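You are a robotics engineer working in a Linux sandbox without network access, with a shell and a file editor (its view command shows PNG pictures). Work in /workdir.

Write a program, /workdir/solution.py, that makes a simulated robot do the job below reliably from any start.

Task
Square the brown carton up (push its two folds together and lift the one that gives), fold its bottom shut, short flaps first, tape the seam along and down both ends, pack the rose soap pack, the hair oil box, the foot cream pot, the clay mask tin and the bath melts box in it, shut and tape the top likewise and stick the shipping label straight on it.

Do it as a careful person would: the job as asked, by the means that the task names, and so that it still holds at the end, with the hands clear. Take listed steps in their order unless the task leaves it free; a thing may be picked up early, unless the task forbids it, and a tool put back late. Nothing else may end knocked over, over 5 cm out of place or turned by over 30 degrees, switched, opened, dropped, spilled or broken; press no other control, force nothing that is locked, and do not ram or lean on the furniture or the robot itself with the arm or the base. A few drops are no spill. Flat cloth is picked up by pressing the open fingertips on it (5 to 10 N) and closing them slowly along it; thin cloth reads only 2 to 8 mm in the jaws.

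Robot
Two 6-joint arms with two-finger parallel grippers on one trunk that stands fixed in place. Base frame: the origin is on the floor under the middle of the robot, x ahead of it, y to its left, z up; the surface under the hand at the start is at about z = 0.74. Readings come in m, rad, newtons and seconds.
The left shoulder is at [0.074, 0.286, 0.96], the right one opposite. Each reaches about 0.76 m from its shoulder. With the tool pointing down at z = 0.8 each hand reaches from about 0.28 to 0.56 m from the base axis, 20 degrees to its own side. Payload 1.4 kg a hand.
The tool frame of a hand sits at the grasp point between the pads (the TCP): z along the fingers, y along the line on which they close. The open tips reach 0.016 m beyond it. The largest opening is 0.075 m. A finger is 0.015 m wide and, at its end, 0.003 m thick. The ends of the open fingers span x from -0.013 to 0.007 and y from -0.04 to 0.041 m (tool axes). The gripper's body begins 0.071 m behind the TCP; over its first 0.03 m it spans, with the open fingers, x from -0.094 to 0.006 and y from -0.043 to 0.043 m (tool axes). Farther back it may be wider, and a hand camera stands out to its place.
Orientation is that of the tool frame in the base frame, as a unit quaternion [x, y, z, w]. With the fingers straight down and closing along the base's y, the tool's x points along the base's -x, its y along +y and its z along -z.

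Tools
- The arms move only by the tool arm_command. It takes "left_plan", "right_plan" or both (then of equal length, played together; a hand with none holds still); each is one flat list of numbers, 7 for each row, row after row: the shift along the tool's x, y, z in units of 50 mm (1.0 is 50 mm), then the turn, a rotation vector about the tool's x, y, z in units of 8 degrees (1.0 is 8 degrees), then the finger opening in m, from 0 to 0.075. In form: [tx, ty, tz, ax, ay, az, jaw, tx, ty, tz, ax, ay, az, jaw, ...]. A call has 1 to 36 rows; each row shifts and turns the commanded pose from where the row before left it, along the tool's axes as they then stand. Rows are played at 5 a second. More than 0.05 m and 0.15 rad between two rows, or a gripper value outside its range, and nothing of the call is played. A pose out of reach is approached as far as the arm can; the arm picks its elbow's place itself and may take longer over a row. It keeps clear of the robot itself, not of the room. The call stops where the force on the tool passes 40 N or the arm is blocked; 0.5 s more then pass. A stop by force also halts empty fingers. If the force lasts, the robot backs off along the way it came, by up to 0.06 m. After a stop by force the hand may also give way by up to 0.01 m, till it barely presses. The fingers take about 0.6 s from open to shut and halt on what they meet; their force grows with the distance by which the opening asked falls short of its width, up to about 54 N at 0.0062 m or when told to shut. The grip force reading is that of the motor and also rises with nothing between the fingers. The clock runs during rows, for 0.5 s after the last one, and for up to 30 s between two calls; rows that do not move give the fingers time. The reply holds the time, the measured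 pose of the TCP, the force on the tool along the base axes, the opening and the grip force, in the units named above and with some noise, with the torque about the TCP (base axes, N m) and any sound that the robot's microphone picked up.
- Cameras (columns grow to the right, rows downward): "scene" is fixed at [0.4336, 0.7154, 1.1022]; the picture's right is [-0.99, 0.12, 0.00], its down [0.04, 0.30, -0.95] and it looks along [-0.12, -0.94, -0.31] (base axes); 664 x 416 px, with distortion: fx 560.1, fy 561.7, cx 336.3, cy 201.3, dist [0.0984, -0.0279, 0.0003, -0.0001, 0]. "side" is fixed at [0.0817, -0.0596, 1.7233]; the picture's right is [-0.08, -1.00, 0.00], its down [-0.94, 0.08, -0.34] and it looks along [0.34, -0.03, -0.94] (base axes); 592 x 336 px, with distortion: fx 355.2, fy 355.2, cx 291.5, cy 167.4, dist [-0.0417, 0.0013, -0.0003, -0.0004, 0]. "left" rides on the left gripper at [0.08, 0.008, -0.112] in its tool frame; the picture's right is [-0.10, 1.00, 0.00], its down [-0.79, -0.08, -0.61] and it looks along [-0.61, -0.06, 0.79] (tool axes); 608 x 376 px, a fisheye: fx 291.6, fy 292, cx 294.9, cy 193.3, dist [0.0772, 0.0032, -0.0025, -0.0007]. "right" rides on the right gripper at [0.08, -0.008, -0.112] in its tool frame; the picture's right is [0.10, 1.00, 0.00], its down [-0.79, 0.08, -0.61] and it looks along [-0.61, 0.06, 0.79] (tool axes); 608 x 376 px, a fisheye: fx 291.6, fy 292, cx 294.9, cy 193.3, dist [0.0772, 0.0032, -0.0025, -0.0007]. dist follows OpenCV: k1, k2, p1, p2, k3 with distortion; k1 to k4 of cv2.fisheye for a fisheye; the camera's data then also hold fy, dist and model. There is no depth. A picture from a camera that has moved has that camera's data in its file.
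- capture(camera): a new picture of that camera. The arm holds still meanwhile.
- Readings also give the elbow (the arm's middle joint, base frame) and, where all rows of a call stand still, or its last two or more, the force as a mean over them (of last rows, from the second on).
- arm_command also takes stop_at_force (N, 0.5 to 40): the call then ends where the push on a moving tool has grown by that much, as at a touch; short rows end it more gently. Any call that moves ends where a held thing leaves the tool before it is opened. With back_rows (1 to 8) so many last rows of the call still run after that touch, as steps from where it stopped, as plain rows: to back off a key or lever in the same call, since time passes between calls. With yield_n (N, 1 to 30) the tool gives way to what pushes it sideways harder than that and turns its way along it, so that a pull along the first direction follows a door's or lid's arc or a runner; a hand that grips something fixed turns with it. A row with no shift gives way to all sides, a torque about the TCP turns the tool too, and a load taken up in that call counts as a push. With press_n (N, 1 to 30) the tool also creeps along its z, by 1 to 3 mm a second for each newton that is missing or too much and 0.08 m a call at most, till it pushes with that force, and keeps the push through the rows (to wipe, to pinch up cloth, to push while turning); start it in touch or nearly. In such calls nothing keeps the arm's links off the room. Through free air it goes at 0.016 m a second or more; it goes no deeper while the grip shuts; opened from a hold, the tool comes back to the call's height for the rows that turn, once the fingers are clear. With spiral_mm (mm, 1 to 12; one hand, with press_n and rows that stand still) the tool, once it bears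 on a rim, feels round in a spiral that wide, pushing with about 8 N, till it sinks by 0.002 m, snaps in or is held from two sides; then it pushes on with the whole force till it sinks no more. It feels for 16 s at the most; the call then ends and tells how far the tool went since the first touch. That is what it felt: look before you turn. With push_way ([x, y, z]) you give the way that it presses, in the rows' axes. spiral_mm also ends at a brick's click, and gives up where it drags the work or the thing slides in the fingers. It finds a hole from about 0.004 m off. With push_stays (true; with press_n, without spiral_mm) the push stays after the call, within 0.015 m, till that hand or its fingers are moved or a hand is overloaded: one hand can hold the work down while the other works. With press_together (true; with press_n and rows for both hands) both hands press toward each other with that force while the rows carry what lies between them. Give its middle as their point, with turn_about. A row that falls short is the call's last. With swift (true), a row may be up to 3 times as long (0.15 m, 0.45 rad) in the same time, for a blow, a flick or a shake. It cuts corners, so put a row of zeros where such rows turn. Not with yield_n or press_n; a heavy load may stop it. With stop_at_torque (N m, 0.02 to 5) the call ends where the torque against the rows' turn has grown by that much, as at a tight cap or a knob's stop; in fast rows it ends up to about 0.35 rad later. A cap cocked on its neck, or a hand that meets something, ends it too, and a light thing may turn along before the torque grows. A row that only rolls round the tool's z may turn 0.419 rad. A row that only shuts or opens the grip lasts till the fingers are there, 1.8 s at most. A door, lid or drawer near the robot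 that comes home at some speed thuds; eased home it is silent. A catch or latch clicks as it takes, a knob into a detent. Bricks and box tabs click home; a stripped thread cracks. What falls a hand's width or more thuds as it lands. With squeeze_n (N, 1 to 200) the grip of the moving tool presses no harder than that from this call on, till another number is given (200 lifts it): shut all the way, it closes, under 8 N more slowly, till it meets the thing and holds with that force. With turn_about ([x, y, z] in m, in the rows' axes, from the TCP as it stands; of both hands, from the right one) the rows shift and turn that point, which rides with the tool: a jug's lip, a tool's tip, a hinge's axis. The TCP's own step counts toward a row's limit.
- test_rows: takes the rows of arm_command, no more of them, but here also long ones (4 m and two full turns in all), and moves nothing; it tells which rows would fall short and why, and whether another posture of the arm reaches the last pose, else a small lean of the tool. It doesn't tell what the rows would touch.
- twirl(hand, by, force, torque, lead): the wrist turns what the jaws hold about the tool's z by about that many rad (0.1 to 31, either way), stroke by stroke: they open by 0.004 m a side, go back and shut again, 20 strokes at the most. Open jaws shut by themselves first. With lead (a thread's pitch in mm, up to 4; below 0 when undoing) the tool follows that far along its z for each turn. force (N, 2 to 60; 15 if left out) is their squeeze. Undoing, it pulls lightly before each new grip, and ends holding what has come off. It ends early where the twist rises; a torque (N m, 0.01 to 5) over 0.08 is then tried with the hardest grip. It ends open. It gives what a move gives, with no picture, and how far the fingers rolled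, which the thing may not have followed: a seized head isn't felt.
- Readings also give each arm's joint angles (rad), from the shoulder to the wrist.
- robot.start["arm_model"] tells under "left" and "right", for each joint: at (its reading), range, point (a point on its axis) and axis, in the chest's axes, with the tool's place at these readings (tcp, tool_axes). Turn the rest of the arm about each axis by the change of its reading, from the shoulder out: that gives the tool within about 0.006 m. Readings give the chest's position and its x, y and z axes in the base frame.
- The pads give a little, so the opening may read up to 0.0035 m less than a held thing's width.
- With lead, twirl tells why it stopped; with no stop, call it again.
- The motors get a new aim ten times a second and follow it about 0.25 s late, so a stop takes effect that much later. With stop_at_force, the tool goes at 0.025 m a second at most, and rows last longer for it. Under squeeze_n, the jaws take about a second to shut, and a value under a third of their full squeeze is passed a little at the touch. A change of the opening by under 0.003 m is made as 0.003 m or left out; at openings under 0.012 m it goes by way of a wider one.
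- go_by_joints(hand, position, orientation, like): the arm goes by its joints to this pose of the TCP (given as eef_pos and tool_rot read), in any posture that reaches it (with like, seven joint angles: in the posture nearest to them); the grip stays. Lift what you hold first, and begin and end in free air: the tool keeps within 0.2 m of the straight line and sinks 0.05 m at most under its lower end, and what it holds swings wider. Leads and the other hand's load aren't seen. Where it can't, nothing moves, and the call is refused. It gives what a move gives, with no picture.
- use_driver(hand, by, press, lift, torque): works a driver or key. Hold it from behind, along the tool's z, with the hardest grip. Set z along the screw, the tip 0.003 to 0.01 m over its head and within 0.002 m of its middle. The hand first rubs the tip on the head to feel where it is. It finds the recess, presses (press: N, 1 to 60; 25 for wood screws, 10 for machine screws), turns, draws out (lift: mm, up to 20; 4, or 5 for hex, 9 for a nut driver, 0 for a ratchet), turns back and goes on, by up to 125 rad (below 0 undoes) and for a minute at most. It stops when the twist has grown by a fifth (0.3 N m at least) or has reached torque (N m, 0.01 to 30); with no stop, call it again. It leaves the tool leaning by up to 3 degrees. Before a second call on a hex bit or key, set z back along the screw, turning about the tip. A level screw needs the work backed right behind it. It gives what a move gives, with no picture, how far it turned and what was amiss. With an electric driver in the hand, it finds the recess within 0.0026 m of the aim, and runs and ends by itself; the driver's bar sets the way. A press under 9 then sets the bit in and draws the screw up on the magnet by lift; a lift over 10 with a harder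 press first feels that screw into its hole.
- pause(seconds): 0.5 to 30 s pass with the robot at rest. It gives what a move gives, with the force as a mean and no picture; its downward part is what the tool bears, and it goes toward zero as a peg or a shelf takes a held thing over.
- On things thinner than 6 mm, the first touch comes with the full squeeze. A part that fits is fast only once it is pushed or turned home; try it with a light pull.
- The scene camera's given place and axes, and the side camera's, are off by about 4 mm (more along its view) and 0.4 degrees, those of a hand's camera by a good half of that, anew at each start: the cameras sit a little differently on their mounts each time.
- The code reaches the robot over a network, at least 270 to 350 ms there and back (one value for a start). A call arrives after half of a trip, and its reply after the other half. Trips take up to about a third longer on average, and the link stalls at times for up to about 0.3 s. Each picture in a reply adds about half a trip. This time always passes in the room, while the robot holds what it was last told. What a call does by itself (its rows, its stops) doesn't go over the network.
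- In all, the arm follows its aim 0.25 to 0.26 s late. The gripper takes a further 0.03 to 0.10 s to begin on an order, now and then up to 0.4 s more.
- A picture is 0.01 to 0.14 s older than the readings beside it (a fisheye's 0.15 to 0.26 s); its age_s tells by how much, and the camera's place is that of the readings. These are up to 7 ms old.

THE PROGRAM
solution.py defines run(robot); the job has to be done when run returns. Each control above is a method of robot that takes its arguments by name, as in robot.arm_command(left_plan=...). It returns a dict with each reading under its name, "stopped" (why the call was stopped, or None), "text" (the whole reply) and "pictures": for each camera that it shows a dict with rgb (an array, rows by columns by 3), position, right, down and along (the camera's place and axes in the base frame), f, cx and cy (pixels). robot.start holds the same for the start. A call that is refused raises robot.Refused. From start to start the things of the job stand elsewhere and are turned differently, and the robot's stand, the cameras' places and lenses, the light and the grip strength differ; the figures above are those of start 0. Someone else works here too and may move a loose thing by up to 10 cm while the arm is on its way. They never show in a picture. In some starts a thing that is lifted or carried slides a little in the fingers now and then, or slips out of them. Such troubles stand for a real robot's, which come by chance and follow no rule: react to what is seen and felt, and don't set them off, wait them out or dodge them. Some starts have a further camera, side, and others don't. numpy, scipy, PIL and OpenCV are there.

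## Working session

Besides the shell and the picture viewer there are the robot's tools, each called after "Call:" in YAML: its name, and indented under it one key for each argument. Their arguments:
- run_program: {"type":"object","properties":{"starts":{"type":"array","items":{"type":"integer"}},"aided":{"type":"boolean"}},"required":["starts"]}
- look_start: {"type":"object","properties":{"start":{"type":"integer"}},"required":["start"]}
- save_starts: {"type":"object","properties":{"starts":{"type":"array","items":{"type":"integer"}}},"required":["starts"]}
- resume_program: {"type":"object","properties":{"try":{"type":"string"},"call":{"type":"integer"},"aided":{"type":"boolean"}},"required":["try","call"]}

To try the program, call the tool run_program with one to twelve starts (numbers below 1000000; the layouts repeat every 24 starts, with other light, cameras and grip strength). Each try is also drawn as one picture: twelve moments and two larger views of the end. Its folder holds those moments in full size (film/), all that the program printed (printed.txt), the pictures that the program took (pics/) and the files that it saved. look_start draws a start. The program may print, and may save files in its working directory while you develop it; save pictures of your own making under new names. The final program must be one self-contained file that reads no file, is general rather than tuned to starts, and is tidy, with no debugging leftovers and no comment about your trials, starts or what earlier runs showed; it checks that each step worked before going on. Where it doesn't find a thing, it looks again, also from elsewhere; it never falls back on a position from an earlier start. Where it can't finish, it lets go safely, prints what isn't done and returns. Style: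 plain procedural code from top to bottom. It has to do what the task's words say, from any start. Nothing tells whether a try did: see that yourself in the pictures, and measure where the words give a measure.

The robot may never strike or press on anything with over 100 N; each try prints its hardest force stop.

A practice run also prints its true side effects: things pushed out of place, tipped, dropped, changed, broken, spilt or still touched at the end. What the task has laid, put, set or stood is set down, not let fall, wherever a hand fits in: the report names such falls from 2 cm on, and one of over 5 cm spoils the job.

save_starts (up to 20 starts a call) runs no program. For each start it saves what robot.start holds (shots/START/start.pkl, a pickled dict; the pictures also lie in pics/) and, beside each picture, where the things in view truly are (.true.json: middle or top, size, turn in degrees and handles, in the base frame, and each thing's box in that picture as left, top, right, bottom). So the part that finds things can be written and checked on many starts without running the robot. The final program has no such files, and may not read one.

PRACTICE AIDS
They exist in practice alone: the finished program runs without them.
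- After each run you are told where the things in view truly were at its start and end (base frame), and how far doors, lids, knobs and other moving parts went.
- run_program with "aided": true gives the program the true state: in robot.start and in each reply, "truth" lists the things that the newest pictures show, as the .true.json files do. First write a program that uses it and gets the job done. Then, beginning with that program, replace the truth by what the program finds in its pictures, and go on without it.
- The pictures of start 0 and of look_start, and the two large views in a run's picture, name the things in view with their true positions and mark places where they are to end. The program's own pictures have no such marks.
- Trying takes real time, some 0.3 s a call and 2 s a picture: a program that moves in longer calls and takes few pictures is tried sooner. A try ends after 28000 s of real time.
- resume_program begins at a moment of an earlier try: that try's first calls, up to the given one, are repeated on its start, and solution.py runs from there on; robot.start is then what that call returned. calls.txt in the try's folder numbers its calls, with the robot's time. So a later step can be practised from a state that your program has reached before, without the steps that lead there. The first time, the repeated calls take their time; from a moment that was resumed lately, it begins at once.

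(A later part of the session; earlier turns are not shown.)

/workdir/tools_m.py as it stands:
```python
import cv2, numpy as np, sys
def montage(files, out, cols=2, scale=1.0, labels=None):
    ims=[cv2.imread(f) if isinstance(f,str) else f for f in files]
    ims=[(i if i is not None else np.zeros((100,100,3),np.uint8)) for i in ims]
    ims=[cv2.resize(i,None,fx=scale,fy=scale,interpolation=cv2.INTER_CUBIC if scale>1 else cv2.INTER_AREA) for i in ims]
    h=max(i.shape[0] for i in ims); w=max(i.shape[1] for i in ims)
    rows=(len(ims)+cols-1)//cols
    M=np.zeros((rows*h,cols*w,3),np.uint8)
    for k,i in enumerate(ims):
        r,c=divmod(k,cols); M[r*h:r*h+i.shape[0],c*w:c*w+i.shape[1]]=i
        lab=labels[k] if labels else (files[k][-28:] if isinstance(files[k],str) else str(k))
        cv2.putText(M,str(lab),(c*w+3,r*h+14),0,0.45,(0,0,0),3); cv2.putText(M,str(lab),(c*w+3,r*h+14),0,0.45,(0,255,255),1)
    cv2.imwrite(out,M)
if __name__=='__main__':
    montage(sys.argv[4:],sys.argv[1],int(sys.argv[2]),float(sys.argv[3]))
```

```bash
cd /workdir; ls; ls runs | tail -8; cat dev.py; cat steps.py
```

```text
__pycache__
ba.py
ba2.py
body.py
cal.py
crop.py
dev.py
fitter.py
gen_poses.py
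geo.py
gunm.py
kin.py
last.sh
model.py
pics
runs
sheet.py
shots
solution.py
start0
steps.py
tab.py
tmp
tools_m.py
028_start3
029_start3
030_start3
031_start3
032_start3
033_start3
034_start3
035_start3
import numpy as np, cv2, time, pickle, builtins
from scipy.spatial.transform import Rotation as Rot
from kin import *
from geo import *
from cal import *
from gunm import *
from fitter import *
from body import *
from tools_m import montage
np.set_printoptions(precision=3,suppress=True,linewidth=200)
S={'jaw':{},'cmd':{},'held':{}}
A=np.array; Z=A([0,0,1.]); HANDS=('left','right')
def print(*a):
    with open('log.txt','a') as f: builtins.print(*a,file=f)
def init(robot,s=3,n=0):
    S['robot']=robot; S['r']=robot.start; S['n']=n; load(s); S['pics']=[]
    for h in HANDS:
        w=robot.start.get(h+'_width',0.075); S['jaw'][h]=0.0 if robot.start.get(h+'_finger_force',0)>5 or w<0.002 else min(0.075,max(0,w)); S['cmd'][h]=pose(h)
def read(h): r=S['r']; return np.array(r[h+'_eef_pos']),Rot.from_quat(r[h+'_tool_rot']).as_matrix()
def pose(h): return to_true(h,*read(h))
def force(h): return np.array(S['r'][h+'_force'])
def width(h): return S['r'][h+'_width']
def ang(A,B): return np.linalg.norm(Rot.from_matrix(A.T@B).as_rotvec())
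def between(a,b,t): return a[0]+(b[0]-a[0])*t,a[1]@Rot.from_rotvec(Rot.from_matrix(a[1].T@b[1]).as_rotvec()*t).as_matrix()
def call(**kw):
    r=S['robot'].arm_command(**kw); S['r']=r; S['n']+=1
    S.setdefault('calls',[]).append((kw,r)); pickle.dump((S['robot'].start,S['calls']),open('calls.pkl','wb'))
    if r['stopped']: print('   STOPPED',r['stopped'][:90])
    extra=[l for l in r['text'].split('\n') if 'sound' in l.lower() or 'microphone' in l.lower() or 'heard' in l.lower()]
    if extra: print('   SOUND',extra)
    return r
def move(left=None,right=None,step=0.03,turnstep=0.12,hold=0,keep=False,**kw):
    P={h:([w] if isinstance(w,tuple) else w) for h,w in(('left',left),('right',right)) if w is not None}
    cur={h:(S['cmd'][h] if keep is True or keep==h else pose(h)) for h in P}; last={h:to_read(h,*cur[h]) for h in P}; rows={h:[] for h in P}; least=1
    for k in range(len(next(iter(P.values())))):
        tg={h:(np.array(P[h][k][0],float),P[h][k][1]) for h in P}
        n=max(max(1,int(np.ceil(max(np.linalg.norm(tg[h][0]-cur[h][0])/step,ang(cur[h][1],tg[h][1])/turnstep)-1e-6))) for h in P)
        for h in P:
            if len(P[h][k])>2: S['jaw'][h]=P[h][k][2]
            worst=1
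            for i in range(n):
                p,R=to_read(h,*between(cur[h],tg[h],(i+1)/n)); p0,R0=last[h]; last[h]=(p,R); q,m=ik(h,p,R)
                if m<worst: worst,qq=m,q
                rows[h].append([*(R0.T@(p-p0)/0.05),*(Rot.from_matrix(R0.T@R).as_rotvec()/np.radians(8)),S['jaw'][h]])
            if worst<0: print('   unreachable',h,tg[h][0],np.round(np.degrees(qq)),round(worst,2))
        for t in np.linspace(0,1,n+1)[1:]:
            B=[whole(h,between(cur[h],tg[h],t) if h in P else pose(h),S['jaw'][h] if S['jaw'][h]>0 else min(width(h),0.03),S['held'].get(h)) for h in HANDS]; least=min(least,gap(*B))
        cur=tg
    if least<0.01: print('   CLOSE hands %.3f'%least)
    if least<-0.012 and not S.get('dare'): raise RuntimeError('collision')
    for h in P: rows[h]+=[[0]*6+[S['jaw'][h]]]*hold
    for i in range(0,len(rows[h]),36):
        r=call(**{h+'_plan':[float(v) for row in rows[h][i:i+36] for v in row] for h in P},**kw)
        if r['stopped']: break
    for h in P: S['cmd'][h]=pose(h) if r['stopped'] else cur[h]
    return r
def settle(left=None,right=None,tol=0.002,n=2):
    for _ in range(n):
        bad={h:w for h,w in(('left',left),('right',right)) if w is not None and (np.linalg.norm(pose(h)[0]-w[0])>tol or ang(pose(h)[1],w[1])>0.025)}
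        if not bad: break
        move(**bad)
def go(left=None,right=None,**kw):
    r=move(left,right,**kw)
    if not r['stopped']: settle(*[(w[-1] if isinstance(w,list) else w) for w in(left,right)])
    return S['r']
def jgo(h,T,floor=0.85,jaw=None):
    q0=ik(h,*pose(h))[0]; q1=ik(h,T[0],T[1])[0]; n=int(np.ceil(np.abs(q1-q0).max()/0.1))
    if jaw is not None: S['jaw'][h]=jaw
    H=np.vstack(hand_parts(0.075)); w=[fk(h,q0+(q1-q0)*t) for t in np.linspace(0,1,n+1)[1:-1]]
    w=[(p+[0,0,max(0,floor-(p+H@R.T)[:,2].min())],R) for p,R in w]+[T]
    return go(**{h:w},step=0.045,turnstep=0.14)
def rel(h,d,**kw):
    p,R=S['cmd'][h] if kw.get('keep') else pose(h); return move(**{h:(p+d,R)},**kw)
def grip(h,w,**kw):
    S['jaw'][h]=w; return call(**{h+'_plan':[0]*6+[w]},**kw)
def cap(c,tag=None):
    r=S['robot'].capture(camera=c); S['n']+=1
    if 'truth' in r: S['truth']={t['name']:t for t in r['truth']}
    pic=r['pictures'][c]
    if c in HANDS: pic=fixpic(c,pic)
    pic['name']=c; pic['hands']={h:(pose(h),width(h)) for h in HANDS}; pic['tag']='%s %s'%(S['n'],tag or '')
    S['pics'].append(pic); pickle.dump(S['pics'],open('pics.pkl','wb'))
    return pic
def carton():
    T=S.get('truth',{}); c=T.get('brown carton',{})
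    nm=lambda k:k[13]+({'w':'W','b':'B','t':'T'}[k[13:].split()[1][0]])
    print('   carton',c.get('centre'),c.get('yaw'),c.get('tilt'),' '.join('%s=%d'%(nm(k),t['now']) for k,t in sorted(T.items(),key=lambda kv:nm(kv[0])[::-1] if 'now' in kv[1] else '') if 'now' in t))
def show(tag=''):
    r=S['r']; print('[%d] %s t=%.0f'%(S['n'],tag,r['t']),*['| %s %d %d %d F %d %d %d w%.1f'%(h[0],*np.round(pose(h)[0]*1000),*np.round(force(h)),width(h)*1000) for h in HANDS])
def tip(t,R,jaw=None): return (np.array(t,float)-0.016*R[:,2],R)+(() if jaw is None else (jaw,))
def look(c='side',tag=None): cap(c,tag); carton(); return S.get('truth')
def viewpose(h,eye,target,prefer=None):
    t,M=MNT[h]; eye=A(eye,float); d=A(target)-eye; d/=np.linalg.norm(d); best=None
    for a in range(0,360,10):
        F=tool(d,[0.01,0.02,1])@turn([0,0,1],a)@turn([1,0,0],-18); R=F@M; p=eye-R@t; o=HANDS[h=='left']; m=min(ik(h,p,R)[1],0.4)+20*min(0,gap(whole(h,(p,R),0.02),whole(o,pose(o),0.02,S['held'].get(o)))-0.04)+(0.3*F[:,1]@prefer if prefer is not None else 0)
        if best is None or m>best[0]: best=(m,p,R)
    return best[1],best[2]
KP=A([250,280,200,16,14.5,8.])
def loaded(h,T,c,F):
    q=ik(h,T[0],T[1])[0]; _,_,P,Ax=fk(h,q,True); p0,R0=fk(h,q); p,R=fk(h,q+np.cross(Ax,c-P)@F/KP)
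    return (T[0]+p-p0,R@R0.T@T[1])+tuple(T[2:])
def touch(h,d,**kw):
    return rel(h,A(d),step=0.005,stop_at_force=9,**kw)
from dev import *
def at(h,c,R,pt,F=None):
    T=(c-R@A(pt),R); return T if F is None else loaded(h,T,c,A(F,float))
def frame(yaw,rho=0):
    R=turn(Z,yaw); return turn(-R[:,0],rho)@R
def lathe(c,yaw,rho,n0,lam,F,gapl=0,gapr=0,rl=(42,25)):
    R=frame(yaw,rho); u,v,w=R.T; n=turn(-u,rho+n0)@Z; l=np.radians(lam)
    RL=tool(u*np.cos(l)-n*np.sin(l),-n); y=turn(Z,yaw)[:,1]
    RR=turn(y,rl[0])@tool(y*np.tan(np.radians(rl[1]))-Z,-y)
    return at('left',c-(0.1085+gapl)*u,RL,[-0.008 if lam>0 else 0.007,0,0.016],F*u),at('right',c+(0.1085+gapr)*u,RR,[0.007,0.003,0.016],-F*u)
def high(rho): r=np.radians(rho); return 0.74+0.123*abs(np.sin(r))+0.0785*abs(np.cos(r))
def both(seq,**kw): return move(left=[a for a,b in seq],right=[b for a,b in seq],**kw)
def tube():
    T=look(); a,b=[A(T['brown carton %s wall'%k]['centre']) if 'brown carton %s wall'%k in T else None for k in('left','right')]
    if a is None or b is None:
        for c in('scene','left','right'):
            cap(c); T=S['truth']
            a,b=[A(T['brown carton %s wall'%k]['centre']) if 'brown carton %s wall'%k in T else o for k,o in(('left',a),('right',b))]
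            if a is not None and b is not None: break
    print('   walls',a,b); return (a+b)/2,np.degrees(np.arctan2(*(b-a)[[1,0]]))
def pins(c,yaw,F,gap=0,rl=(45,20),ll=(45,20)):
    u,y,_=turn(Z,yaw).T
    RR=turn(y,rl[0])@tool(y*np.tan(np.radians(rl[1]))-Z,-y); RL=turn(y,-ll[0])@tool(y*np.tan(np.radians(ll[1]))-Z,-y)
    return at('left',c-(0.105+gap)*u,RL,[0.007,-0.003,0.016],F*u),at('right',c+(0.103+gap)*u,RR,[0.007,0.003,0.016],-F*u)
def flap_pose(hinge,yaw,phi,lam=35,s=-0.04,r=0.053,back=0):
    u,v,_=turn(Z,yaw).T; p,l=np.radians([phi,lam]); d=-v*np.cos(p)+Z*np.sin(p)
    z=u*np.cos(l)-d*np.sin(l); x=-(u*np.sin(l)+d*np.cos(l))
    return hinge+s*u+r*d-back*z,tool(z,x)
def box():
    P={}
    for c in('side','scene','left','right'):
        cap(c); T=S['truth']
        for k,n in(('l','brown carton left wall'),('r','brown carton right wall'),('f','brown carton'),('b','brown carton back wall'),('i','brown carton inside')):
            if n in T: P[k]=T[n]
        if 'i' in P and ('l' in P or 'r' in P): break
        if 'f' in P and ('l' in P or 'r' in P): break
    carton(); f=P.get('f') or P['i']; yaw=f['yaw']; u=turn(Z,yaw)[:,0]
    c=A(P['l']['centre'])+0.105*u if 'l' in P else A(P['r']['centre'])-0.105*u
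    print('   box',c,yaw); c[2]=0; return c,yaw
def pause(t): S['r']=S['robot'].pause(seconds=t); S['n']+=1
def fold(h,hinge,d,R,pt,a,r,F=0,side=0*Z):
    b=np.radians(a); n=d*np.cos(b)-Z*np.sin(b)
    return at(h,hinge+side+r*(d*np.sin(b)+Z*np.cos(b))-0.003*n,R,pt,F*n)
def right_flap(c,yaw,top):
    u,v,_=turn(Z,yaw).T; RL=tool(1.1*u-Z,-u); RR=tool(-Z+0.3*v,-v); hg=c+0.1067*u+top*Z
    stop=lambda g,z=0,F=None:at('left',c-(0.1085+g)*u+(top-0.012+z)*Z,RL,[-0.008,0,0.016],F)
    go(left=[stop(0.02,0.08)+(0.05,),stop(0.01)]); move(left=stop(0),keep=True); show('stop')
    go(right=[at('right',hg+0.04*u+0.095*Z,RR,[0,0,0.016])+(0,),at('right',hg+0.025*u+0.06*Z,RR,[0,0,0.016])])
    for aa in(((0,1),(15,4)),((30,5),(45,5)),((60,5),(75,5),(90,4))):
        move(right=[fold('right',hg,-u,RR,[0,0,0.016],a,0.06,F) for a,F in aa],left=[stop(0,0,F*np.cos(np.radians(a))*u) for a,F in aa],step=0.015,keep=True); show('arc %d'%aa[-1][0]); look()
    RR=tool(-Z+0.18*v,-v)
    move(right=[fold('right',hg,-u,RR,[0,0,0.016],a,0.042,4,0.01*v) for a in(105,120,135)],step=0.015,keep=True); show('deep'); look('right')
    move(right=[fold('right',hg,-u,RR,[0,0,0.016],90,0.04),at('right',hg-0.04*u+0.1*Z,RR,[0,0,0.016])],left=[stop(0.02),stop(0.03,0.09)],keep=True); look()
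def long_flaps(c,yaw,top):
    u,v,_=turn(Z,yaw).T; RL=tool(1.2*u-Z,-u); RR=tool(-Z+0.9*v,-v); hl,hr=c+0.0767*v+top*Z,c-0.0767*v+top*Z
    def two(a,r,F):
        k=np.clip(a/30-1,0,2)/2
        return fold('left',hl,-v,RL,[0.007*k,0,0.016],a,r,F,(0.008-0.05*k)*u),fold('right',hr,v,RR,[0.007*k-0.008*(1-k),0,0.016],a,r,F,0.045*k*u)
    a,b=two(-30,0.07,0)
    jgo('left',(a[0]+0.04*Z,a[1]),floor=top+0.085,jaw=0); jgo('right',(b[0]+0.04*Z,b[1]),floor=top+0.085,jaw=0); go(*two(-25,0.065,0)); show('beside'); look()
    for aa in(((0,2),(15,5)),((30,6),),((45,6),),((60,6),),((75,7),),((90,8),)):
        both([two(a,0.06,F) for a,F in aa],step=0.015,keep=True); show('arc %d'%aa[-1][0]); look()
    cap('scene'); cap('left')
    return two
```

```bash
cd /workdir; cat kin.py; cat body.py; cat gunm.py; cat solution.py
```

```text
import numpy as np
from scipy.spatial.transform import Rotation as Rot
LIM=np.array([[-2.583,3.019],[-1.536,2.059],[0.035,3.054],[-1.536,1.536],[0.035,3.107],[-2.059,2.059]])
def tool(z,x):
    z=np.array(z,float); z/=np.linalg.norm(z); x=np.array(x,float); x=x-z*(x@z); x/=np.linalg.norm(x)
    return np.c_[x,np.cross(z,x),z]
def turn(axis,deg):
    a=np.array(axis,float); return Rot.from_rotvec(a/np.linalg.norm(a)*np.radians(deg)).as_matrix()
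def ik(hand,p,R):
    side=1 if hand=='left' else -1
    x,z=R[:,0],R[:,2]
    w=np.asarray(p)-0.1663*z-0.044*x-[0.06,0.3*side,0.96]
    yaw=np.arctan2(w[1],w[0]); er=np.array([np.cos(yaw),np.sin(yaw),0]); n=np.array([-er[1],er[0],0])
    b=np.arcsin(np.clip(z@n,-1,1)); phi=np.arctan2(-z[2],z@er)
    if phi<-2: phi+=2*np.pi
    u=np.sin(phi)*er+np.array([0,0,np.cos(phi)])
    roll=np.arctan2(np.cross(-u,x)@z,-u@x)
    r=w@er-0.02-0.074*np.cos(phi); h=w[2]+0.074*np.sin(phi)
    L1,L2=0.264,np.hypot(0.245,0.06); D=np.hypot(r,h)
    c=(D*D-L1*L1-L2*L2)/(2*L1*L2); over=max(0,D-L1-L2)
    g=np.arccos(np.clip(c,-1,1))
    q2=np.arctan2(r,h)-np.arctan2(L2*np.sin(g),L1+L2*np.cos(g)); q3=g+np.arctan2(0.06,0.245)
    q=np.array([-side*yaw,q2,q3,phi-q2-q3+np.pi/2,np.pi/2+side*b,-side*roll])
    m=min((q-LIM[:,0]).min(),(LIM[:,1]-q).min(),(L1+L2-D)*8)
    return q,m
def fk(hand,q,full=False):
    side=1 if hand=='left' else -1
    p=np.array([0.06,0.3*side,0.96]); R=np.eye(3); P=[];A=[]
    for off,ax,a in (((0,0,0),(0,0,-side),q[0]),((0.02,0,0),(0,1,0),q[1]),((0,0,0.264),(0,1,0),q[2]-np.pi/2),((0.245,0,0.06),(0,1,0),q[3]),((0.074,0,0),(0,0,side),q[4]-np.pi/2),((0,0,0),(-side,0,0),q[5])):
        p=p+R@off; P.append(p); A.append(R@np.array(ax,float)); R=R@Rot.from_rotvec(np.array(ax,float)*a).as_matrix()
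    R=R@np.array([[0,0,1.],[0,1,0],[-1,0,0]]); p=p+R@[0.044,0,0.1663]
    return (p,R,np.array(P),np.array(A)) if full else (p,R)
def joints(r,h): return np.delete(np.array(r[h+'_joint angles']),2)
def boxpts(x,y,z): return np.array([[a,b,c] for a in x for b in y for c in z],float)
SECT=[(0.016,-0.008,0.003),(-0.012,-0.023,0.011),(-0.037,-0.05,0.021),(-0.053,-0.092,0.029),(-0.064,-0.092,0.029)]
def hand_parts(w):
    parts=[]
    for s in(1,-1):
        for a,b in zip(SECT,SECT[1:]):
            parts.append(np.vstack([boxpts((k[1],0.007),(s*w/2,s*(w/2+k[2])),(k[0],)) for k in(a,b)]))
    parts.append(boxpts((-0.094,0.006),(-0.043,0.043),(-0.062,-0.10)))
    parts.append(boxpts((-0.075,-0.013),(-0.03,0.03),(-0.10,-0.2)))
    parts.append(boxpts((0.07,0.10),(-0.02,0.02),(-0.103,-0.134)))
    parts.append(boxpts((-0.02,0.08),(-0.01,0.01),(-0.118,-0.132)))
    return parts
import numpy as np
from kin import *
from scipy.spatial.distance import cdist
def rod(a,b,r,r2=None):
    a,b=np.array(a,float),np.array(b,float); n=int(np.ceil(np.linalg.norm(b-a)/min(r,r2 or r)))+1
    return np.c_[np.linspace(a,b,n),np.linspace(r,r2 or r,n)]
def hand_balls(w):
    B=[]
    for s in(1,-1):
        y=lambda t:s*(w/2+t)
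        B+=[rod((0,y(0),0.011),(0,y(0.012),-0.055),0.007,0.014),rod((-0.002,y(0),0.011),(-0.042,y(0.008),-0.04),0.007,0.014),rod((-0.042,y(0.01),-0.045),(-0.08,y(0.014),-0.06),0.014),rod((-0.02,y(0.012),-0.055),(-0.04,y(0.012),-0.055),0.015)]
    for y in(-0.025,0,0.025): B.append(rod((-0.074,y,-0.083),(-0.014,y,-0.083),0.023))
    B+=[rod((-0.044,0,-0.11),(-0.044,0,-0.18),0.038),rod((0.0,0,-0.125),(0.07,0,-0.122),0.011),[[0.085,0,-0.119,0.022]]]
    return np.vstack(B)
def put(B,T): return np.c_[B[:,:3]@T[1].T+T[0],B[:,3]]
def arm_balls(h,T):
    _,_,P,_=fk(h,ik(h,T[0],T[1])[0],True)
    return np.vstack([rod(P[1],P[2],0.05),rod(P[2],P[3],0.045),rod(P[3],P[4],0.045)])
GUN_BALLS=np.vstack([rod((-0.175,0.033,0),(-0.283,0.033,0),0.018),rod((0,0,-0.02),(0,0,0.015),0.013),rod((-0.02,0.015,-0.01),(-0.06,0.03,-0.01),0.022),rod((-0.02,0.015,0.01),(-0.06,0.03,0.01),0.02)]+[[[-0.105+0.034*np.cos(t),0.06+0.034*np.sin(t),u,0.021] for t in np.arange(10)*0.628 for u in(-0.012,0.008)]])
def gap(a,b): return (cdist(a[:,:3],b[:,:3])-a[:,3:]-b[:,3]).min()
def whole(h,T,w,held=None):
    B=[put(hand_balls(w),T),arm_balls(h,T)]
    if held is not None: B.append(put(held,T))
    return np.vstack(B)
def plates(c,R,ang={}):
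    u,v,w=R.T; out={}
    for n,d,e,off,half,hz in(('l',-u,v,0.1067,0.072,0.044),('r',u,v,0.1067,0.072,0.044),('f',-v,u,0.0767,0.105,0.048),('b',v,u,0.0767,0.105,0.048)):
        out[n+'W']=(c+off*d,np.array([e,w,d]),np.array([half+0.003,hz,0.0018]))
        for k,s in(('B',-1),('T',1)):
            a=np.radians(ang.get(n+k,0)); f=s*w*np.cos(a)-d*np.sin(a)
            out[n+k]=(c+off*d+s*hz*w+0.0375*f,np.array([e,f,np.cross(e,f)]),np.array([half,0.0375,0.0018]))
    return out
def boxgap(B,box):
    q=np.abs((B[:,:3]-box[0])@box[1].T)-box[2]
    return (np.linalg.norm(np.maximum(q,0),axis=1)+np.minimum(q.max(1),0)-B[:,3]).min()
BAR=(np.array([0,0,0.78]),np.eye(3),np.array([0.15,0.45,0.10]))
def hand_only(h,T,w): return np.vstack([put(hand_balls(w),T),arm_balls(h,T)[-6:]])
import numpy as np
def circ(c,r,z,n=24): return [np.array([c[0]+r*np.cos(t),c[1]+r*np.sin(t),z]) for t in np.linspace(0,2*np.pi,n+1)]
def poly(p): return list(zip(p,p[1:]))
def boxe(x,y,z):
    E=[]
    for a in x:
        for b in y: E.append((np.array([a,b,z[0]]),np.array([a,b,z[1]])))
    for a in x:
        for c in z: E.append((np.array([a,y[0],c]),np.array([a,y[1],c])))
    for b in y:
        for c in z: E.append((np.array([x[0],b,c]),np.array([x[1],b,c])))
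    return E
def gun_edges():
    E=[]
    for z in(-0.024,0.024): E+=poly(circ((0,0),0.012,z,12))+poly(circ((-0.108,0.0594),0.054,z))
    E+=poly(circ((-0.108,0.0594),0.038,0.024))
    E+=boxe((-0.292,-0.166),(0.030,0.052),(-0.017,0.017))
    E+=[(np.array([-0.012,0.0245,-0.025]),np.array([-0.012,0.0245,0.025]))]
    return E
def place(E,p,R): return [(p+R@a,p+R@b) for a,b in E]
from kin import *
def gun_at(p,sig,al):
    s,a=np.radians([sig,al]); e=np.array([np.cos(s),np.sin(s),0]); Z=np.array([0,0,1.])
    h=np.cos(a)*e-np.sin(a)*Z; n=np.cos(a)*Z+np.sin(a)*e
    return np.array(p,float),np.c_[h,n,np.cross(h,n)]
def grip_of(lam,flip=False,h=-0.192,u=-0.006):
    l=np.radians(lam); R=tool([np.sin(l),0,-np.cos(l)],[1 if flip else -1,0,0]); return np.array([h,0.0335,u]),R
def comp(a,b): return a[0]+a[1]@b[0],a[1]@b[1]
def inv(a): return -a[1].T@a[0],a[1].T
import sys; sys.path.insert(0,'/workdir')
from steps import *
def run(robot):
    init(robot,n=185); yaw=-59; c=A([0.3765,-0.1565,0])
    grip('right',0.03); rel('right',0.05*Z); c,yaw=box()
    right_flap(c,yaw,0.908); c,yaw=box()
    two=long_flaps(c,yaw,0.912); pause(20); show(); both([two(60,0.06,0),two(40,0.07,0),two(20,0.09,0)],keep=True); look(); cap('scene')
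```

```bash
cd /workdir; cat runs/034_start3/solution.py; cat runs/033_start3/solution.py; cat runs/027_start3/solution.py; cat runs/020_start3/solution.py; cat runs/011_start3/solution.py; cat runs/035_start3/log.txt; cat last.sh sheet.py crop.py
```

```text
import sys; sys.path.insert(0,'/workdir')
from steps import *
def run(robot):
    init(robot,n=169); yaw=-59; u,v,_=turn(Z,yaw).T; top=0.908; c=A([0.3835,-0.165,0])
    RL=tool(0.6*u-Z,-u)
    def L1(s,z,F=None): return at('left',c-s*u+(top+z)*Z,RL,[0.007,0,0.016],F)
    def arc(a,r,F=4): b=np.radians(a); return L1(0.1067-r*np.sin(b)+0.003*np.cos(b),r*np.cos(b)+0.003*np.sin(b),F*(u*np.cos(b)-Z*np.sin(b)))
    up=L1(0.065,0.06); go(left=up)
    def pause(t): S['r']=robot.pause(seconds=t); S['n']+=1
    move(left=[arc(90,0.05),arc(100,0.05)],step=0.015,keep=True); show('100'); look(); pause(10); look(); move(left=up,keep=True); look(); pause(10); look()
    for a in(120,135,150):
        move(left=[arc(90,0.05),arc(110,0.05),arc(a,0.05)],step=0.015,keep=True); show('%d'%a); look('left'); move(left=[arc(90,0.05,0),up],keep=True); look()
import sys; sys.path.insert(0,'/workdir')
from steps import *
def run(robot):
    init(robot,n=121); yaw=-58; u,v,_=turn(Z,yaw).T; top=0.908
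    h2=A([0.452,-0.107,0.912]); c=h2*[1,1,0]-0.0767*v
    RR=tool(-Z+0.45*v,-v)
    def pin(dev=0,up=0):
        Q=turn(Z,dev); return c+0.1067*u+0.0767*v+Q@(-0.0767*v)+(top+0.055+up)*Z,Q@RR
    jgo('right',pin(0,0.06),floor=0.995,jaw=0.05); go(right=pin()); grip('right',0); show('pinch'); look()
    move(right=pin(8),keep=True); show('over'); look(); go(right=pin(0)); show('square'); look()
    grip('left',0.03); go(left=flap_pose(h2,yaw,90,back=0.08)); show('free'); look()
    RL=tool(u-Z,-u)
    def L1(s,z,k=1): return at('left',c-s*u+(top+z)*Z,RL,[0.007*k-0.008*(1-k),0,0.016])
    def arc(a,r): b=np.radians(a); return L1(0.1067-r*np.sin(b)+0.003*np.cos(b),r*np.cos(b)+0.003*np.sin(b),np.clip(a/45-0.5,0,1))
    go(left=[L1(0.15,0.1,0)+(0,),L1(0.13,0.06,0)]); show(); look()
    for aa in((0,15),(30,),(45,),(60,),(75,90)):
        move(left=[arc(a,0.06) for a in aa],step=0.015,keep=True); show('arc %d'%aa[-1]); look()
    cap('left'); up=L1(0.07,0.07); move(left=up,keep=True); look()
    move(left=[arc(90,0.05),arc(105,0.05),arc(120,0.05)],step=0.015,keep=True); show('120'); look(); cap('scene'); move(left=up,keep=True); look(); cap('left')
import sys; sys.path.insert(0,'/workdir')
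from steps import *
def run(robot):
    init(robot,n=72); c,yaw=tube(); u,v,_=turn(Z,yaw).T; c[2]=0
    jgo('right',(A([0.3,-0.45,0.98]),tool([0.3,-0.1,-1],[-1,0,0])),floor=0.93)
    h0=c-0.048*v+0.895*Z; dn=-0.022*Z
    jgo('left',flap_pose(h0+dn,yaw,25,back=0.09),jaw=0.05); cap('left')
    go(left=flap_pose(h0+dn,yaw,25)); show('in'); look('left')
    go(left=flap_pose(h0,yaw,25)+(0.012,),step=0.005); show('up'); look('left')
    grip('left',0); show('pinch'); look(); cap('scene')
    y2=-58; c2=c+0.02*u; v2=turn(Z,y2)[:,1]; h1=c2+0.985*Z; h2=c2+0.0785*v2+0.911*Z
    for t in(0.25,0.5,0.75,1):
        go(left=flap_pose(h0+(h1-h0)*t+0.02*np.sin(np.pi*t)*Z,yaw+(y2-yaw)*max(0,2*t-1),25+85*t)); show('t %.2f'%t); look(); cap('scene')
    for t in(0.33,0.67,1):
        go(left=flap_pose(h1+(h2-h1)*t+0.012*np.sin(np.pi*t)*Z,y2,110-20*t)); show('down %.2f'%t); look(); cap('scene')
    grip('left',0.03); go(left=flap_pose(h2,y2,90,back=0.08)); show(); look(); cap('scene'); cap('left')
import sys; sys.path.insert(0,'/workdir')
from dev import *
def run(robot):
    init(robot); O=A([0.375,-0.105,0]); u=A([0,-1.,0]); v=A([1.,0,0])
    P=lambda s,z,t=-0.025:O+s*u+t*v+z*Z
    lean=lambda lam,phi:turn(v,lam)@tool([np.tan(np.radians(phi)),0,-1],[-1,0,0])
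    def at(h,c,R,y,F=None):
        T=(c-R@[0.007,y,0.016],R); return T if F is None else loaded(h,T,c,F[0]*u+F[1]*Z)
    RL=lean(-30,15); RR=lean(28,22); w=0.012
    Lf=lambda s,z,F=None:at('left',P(s,z),RL,-0.003,F); Rt=lambda s,z,F=None:at('right',P(s,z),RR,w/2+0.003,F)
    def N(th,F): t=np.radians(th); return Rt(0.105+0.15*np.cos(t),0.7437+0.15*np.sin(t),F)
    def K(th,d,lam=None,F=None,shift=0):
        t=np.radians(th); cs,cz=0.105+0.15*np.cos(t),0.7437+0.15*np.sin(t); z=cz+0.004-d
        lam=np.degrees(np.arcsin(d/0.075)) if lam is None else lam
        if th>90-lam: s=cs+(z-cz)/np.tan(t)+0.004/np.sin(t)
        else: s=cs+0.004*np.sin(t)-(cz-0.004*np.cos(t)-z)*np.tan(np.radians(lam))
        return at('right',P(s+shift,z),lean(lam,22),-0.0375,F)
    jgo('left',Lf(-0.114,0.88),jaw=0); jgo('right',Rt(0.262,0.86),jaw=w)
    go(left=Lf(-0.114,0.753),right=Rt(0.262,0.759)); show()
    move(left=Lf(-0.109,0.743,(0,-5)),right=Rt(0.262,0.7485,(0,-3)),step=0.005,keep=True); show('down'); cap('right'); cap('left')
    print(pose('left')[0]-Lf(-0.109,0.743)[0],pose('right')[0]-Rt(0.262,0.7485)[0])
    move(left=Lf(-0.107,0.743,(5,-6)),right=N(2,(-6,-3)),step=0.005,keep=True); show('in'); look()
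    for th,F in((2,12),(6,12),(12,10),(20,7),(30,5),(45,4),(60,4)):
        move(left=Lf(-0.107,0.743,(F*0.8,-6)),right=N(th,(-F,-2)),step=0.01,keep=True); show('th %d'%th); look(); print(pose('right')[0]-N(th,None)[0])
    cap('right')
    move(right=[N(45,None),N(30,None),Rt(0.27,0.82)],step=0.015); show('back'); look()
    go(right=K(20,0.016,25,None,0.02)+(0.075,)); cap('right')
    for th,d,lam,F in((20,0.016,25,2),(30,0.016,25,3),(45,0.018,22,3),(60,0.02,19,3)):
        move(right=K(th,d,lam,(-F,0)),step=0.01,keep=True); show('th %d'%th); look()
    for th in(75,90):
        move(right=K(th,0.02,None,(-4,-3 if th<80 else -8)),step=0.01,keep=True); show('th %d'%th); look()
    cap('scene'); rel('left',A([-0.02,0.06,0.06])); rel('left',A([-0.03,0.1,0.1]))
    for th,d,sh,F in((105,0.02,0,(-2,-8)),(120,0.018,0,(-1,-6)),(135,0.014,0.04,(0,-3)),(150,0.011,0.09,(0,-3)),(163,0.007,0.125,(0,-3))):
        move(right=K(th,d,None,F,sh),step=0.01,keep=True); show('th %d'%th); look()
    cap('scene')
    for th,d,sh in((150,0.011,0.09),(135,0.014,0.04),(120,0.014,0.02),(100,0.014,0.02)):
        move(right=K(th,d,None,None,sh),step=0.01,keep=True); show('th %d'%th); look()
    rel('right',A([0,-0.03,0.05])); show(); look(); S['r']=robot.pause(seconds=10); S['n']+=1; look(); cap('scene')
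import sys; sys.path.insert(0,'/workdir')
from dev import *
def gtruth(c='side'):
    cap(c); print('   gun',S['truth'].get('teal tape gun'))
def run(robot):
    init(robot)
    G=(A([0.5615,-0.4472,0.771]),turn(Z,15.7)); g=grip_of(20,True,h=-0.195,u=-0.008)
    roll=G[0]+G[1]@[-0.105,0.06,0]; Q=turn(Z,9); G2=(roll+Q@(G[0]-roll),Q@G[1])
    T=comp(G2,g); print(np.degrees(ik('right',*to_read('right',*T))[0]))
    jgo('left',viewpose('left',[0.42,0.02,0.97],[0.4,-0.3,0.82]),jaw=0.0)
    jgo('right',(T[0]+0.1*Z,T[1]),jaw=0.075); show(); cap('right'); gtruth()
    go(right=T,step=0.015); show(); cap('right')
    grip('right',0.0); show('gripped'); cap('right'); gtruth()
    rel('right',0.03*Z,step=0.01); show('lift'); gtruth(); cap('left')
    go(right=(T[0]+0.15*Z,T[1])); show('lift'); gtruth(); cap('left')
    U=comp(gun_at([0.42,-0.30,0.85],-60,45),g)
    jgo('right',U,floor=0.9); show('up'); gtruth(); cap('left'); cap('right'); cap('scene')
    S['r']=robot.pause(seconds=1); S['n']+=1; print(S['r']['text'])
   carton [0.31, -0.196, 0.864] -59.0 90 bB=-8 fB=0 lB=83 rB=0 lT=0 bW=91 lW=88 rW=88
   box [ 0.375 -0.156  0.864] -59.0
[192] stop t=248 | l 312 -52 903 F -2 3 0 w49.9 | r 441 -242 1015 F -2 0 -2 w29.6
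[196] arc 15 t=253 | l 312 -53 904 F -2 1 0 w49.9 | r 425 -239 984 F 6 -4 2 w0.0
   carton [0.314, -0.202, 0.865] -58.0 90 bB=-8 fB=0 lB=83 rB=15 lT=0 bW=91 lW=88 rW=88
[198] arc 45 t=255 | l 311 -54 904 F -2 4 0 w49.9 | r 407 -216 968 F 5 -3 2 w0.0
   carton [0.312, -0.202, 0.864] -59.0 90 bB=-8 fB=0 lB=83 rB=49 lT=0 bW=91 lW=89 rW=89
[200] arc 90 t=257 | l 312 -52 903 F 0 0 1 w49.9 | r 399 -202 928 F 1 -2 4 w0.0
   carton [0.311, -0.202, 0.864] -59.0 90 bB=-8 fB=0 lB=83 rB=92 lT=0 bW=90 lW=89 rW=89
[202] deep t=259 | l 312 -52 903 F -1 1 0 w49.9 | r 424 -217 899 F -1 2 3 w0.0
   carton [0.327, -0.211, 0.864] -56.0 90 bB=-8 fB=0 lB=83 rB=122 lT=0 bW=92 lW=87 rW=87
   carton [0.33, -0.216, 0.864] -56.0 90 bB=-8 fB=0 lB=83 rB=64 lT=0 bW=92 lW=87 rW=87
   carton [0.33, -0.216, 0.864] -56.0 90 bB=-8 fB=0 lB=83 rB=64 lT=0 bW=92 lW=87 rW=87
   box [ 0.395 -0.174  0.864] -56.0
   CLOSE hands -0.000
[214] beside t=276 | l 483 -112 981 F 5 -5 2 w0.0 | r 297 -244 979 F 0 0 -2 w0.0
   carton [0.33, -0.216, 0.864] -56.0 90 bB=-8 fB=0 lB=83 rB=64 fT=0 bW=92 lW=87 rW=87
[216] arc 15 t=278 | l 452 -134 984 F 9 0 3 w0.0 | r 320 -224 974 F -9 -6 -2 w0.0
   carton [0.332, -0.228, 0.864] -55.0 90 bB=5 fB=6 lB=83 rB=64 bT=1 fT=0 bW=90 lW=89 rW=89
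[218] arc 30 t=280 | l 451 -136 982 F 11 7 6 w0.0 | r 320 -221 965 F -12 -10 7 w0.0
   carton [0.338, -0.228, 0.864] -55.0 90 bB=9 fB=3 lB=83 rB=65 bT=4 fT=-1 bW=88 lW=91 rW=91
   CLOSE hands 0.009
[220] arc 45 t=282 | l 455 -131 982 F 18 5 6 w0.0 | r 328 -217 957 F -20 -8 15 w0.0
   carton [0.345, -0.223, 0.863] -55.0 90 bB=9 fB=4 lB=83 rB=65 bT=10 fT=-7 bW=89 lW=91 rW=91
   CLOSE hands 0.009
[222] arc 60 t=284 | l 454 -126 983 F 22 6 6 w0.0 | r 332 -217 944 F -23 -8 19 w0.0
   carton [0.35, -0.22, 0.863] -54.0 90 bB=8 fB=4 lB=83 rB=65 bT=14 fT=-10 bW=89 lW=90 rW=90
[224] arc 75 t=285 | l 455 -115 981 F 26 6 9 w0.0 | r 340 -217 932 F -25 -7 24 w0.0
   carton [0.359, -0.215, 0.862] -51.0 90 bB=9 fB=4 lB=83 rB=65 fT=-14 lT=0 bW=89 lW=91 rW=91
   STOPPED stopped in row 2 (right hand): the force on the tool passed its limit at 42 N (the reading
[226] arc 90 t=287 | l 466 -106 987 F 0 8 1 w0.0 | r 346 -218 932 F -5 -6 5 w0.0
   carton [0.364, -0.217, 0.864] -47.0 91 bB=6 fB=6 lB=83 rB=66 fT=-6 lT=1 bW=90 lW=89 rW=89
[230]  t=310 | l 467 -106 988 F 1 5 2 w0.0 | r 345 -218 932 F -3 -4 4 w0.0
   CLOSE hands 0.010
   carton [0.334, -0.235, 0.897] -57.0 94 bB=10 fB=3 lB=83 rB=67 fT=-2 bW=88 lW=91 rW=91
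#!/bin/bash
ls -d /workdir/runs/* | sort | tail -${1:-1} | head -1
import sys,pickle,subprocess,numpy as np
from tools_m import montage
import os; os.path.exists("tmp/a.png") and os.remove("tmp/a.png")
a=sys.argv[1:]; d=a[0] if a[0].startswith('runs') else subprocess.check_output(['./last.sh',a[0]],text=True).strip()
P=pickle.load(open(d+'/pics.pkl','rb')); cols=int(a[1]); sc=float(a[2])
if len(a)>3: P=[p for p in P if p['name'] in a[3].split(',') or p['tag'].split()[0] in a[3].split(',')]
montage([np.clip(255*(p['rgb'][:,:,::-1]/255.)**0.8,0,255).astype(np.uint8) for p in P],'tmp/a.png',cols,sc,[p['tag'] for p in P])
import sys,pickle,subprocess,numpy as np
from tools_m import montage
from geo import *
a=sys.argv[1:]; d=a[0] if a[0].startswith('runs') else subprocess.check_output(['./last.sh',a[0]],text=True).strip()
P=pickle.load(open(d+'/pics.pkl','rb')); cols=int(a[1]); sc=float(a[2]); c=np.array(eval(a[3])); w,h=eval(a[4])
if len(a)>5: P=[p for p in P if p['name'] in a[5].split(',') or p['tag'].split()[0] in a[5].split(',')]
ims=[]
for p in P:
    u=project(p,c); ims.append(np.clip(255*(cv2.getRectSubPix(p['rgb'],(w,h),(round(u[0])+0.5*(w%2==0),round(u[1])+0.5*(h%2==0)))[:,:,::-1]/255.)**0.8,0,255).astype(np.uint8))
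montage(ims,'tmp/a.png',cols,sc,[p['tag'] for p in P])
```

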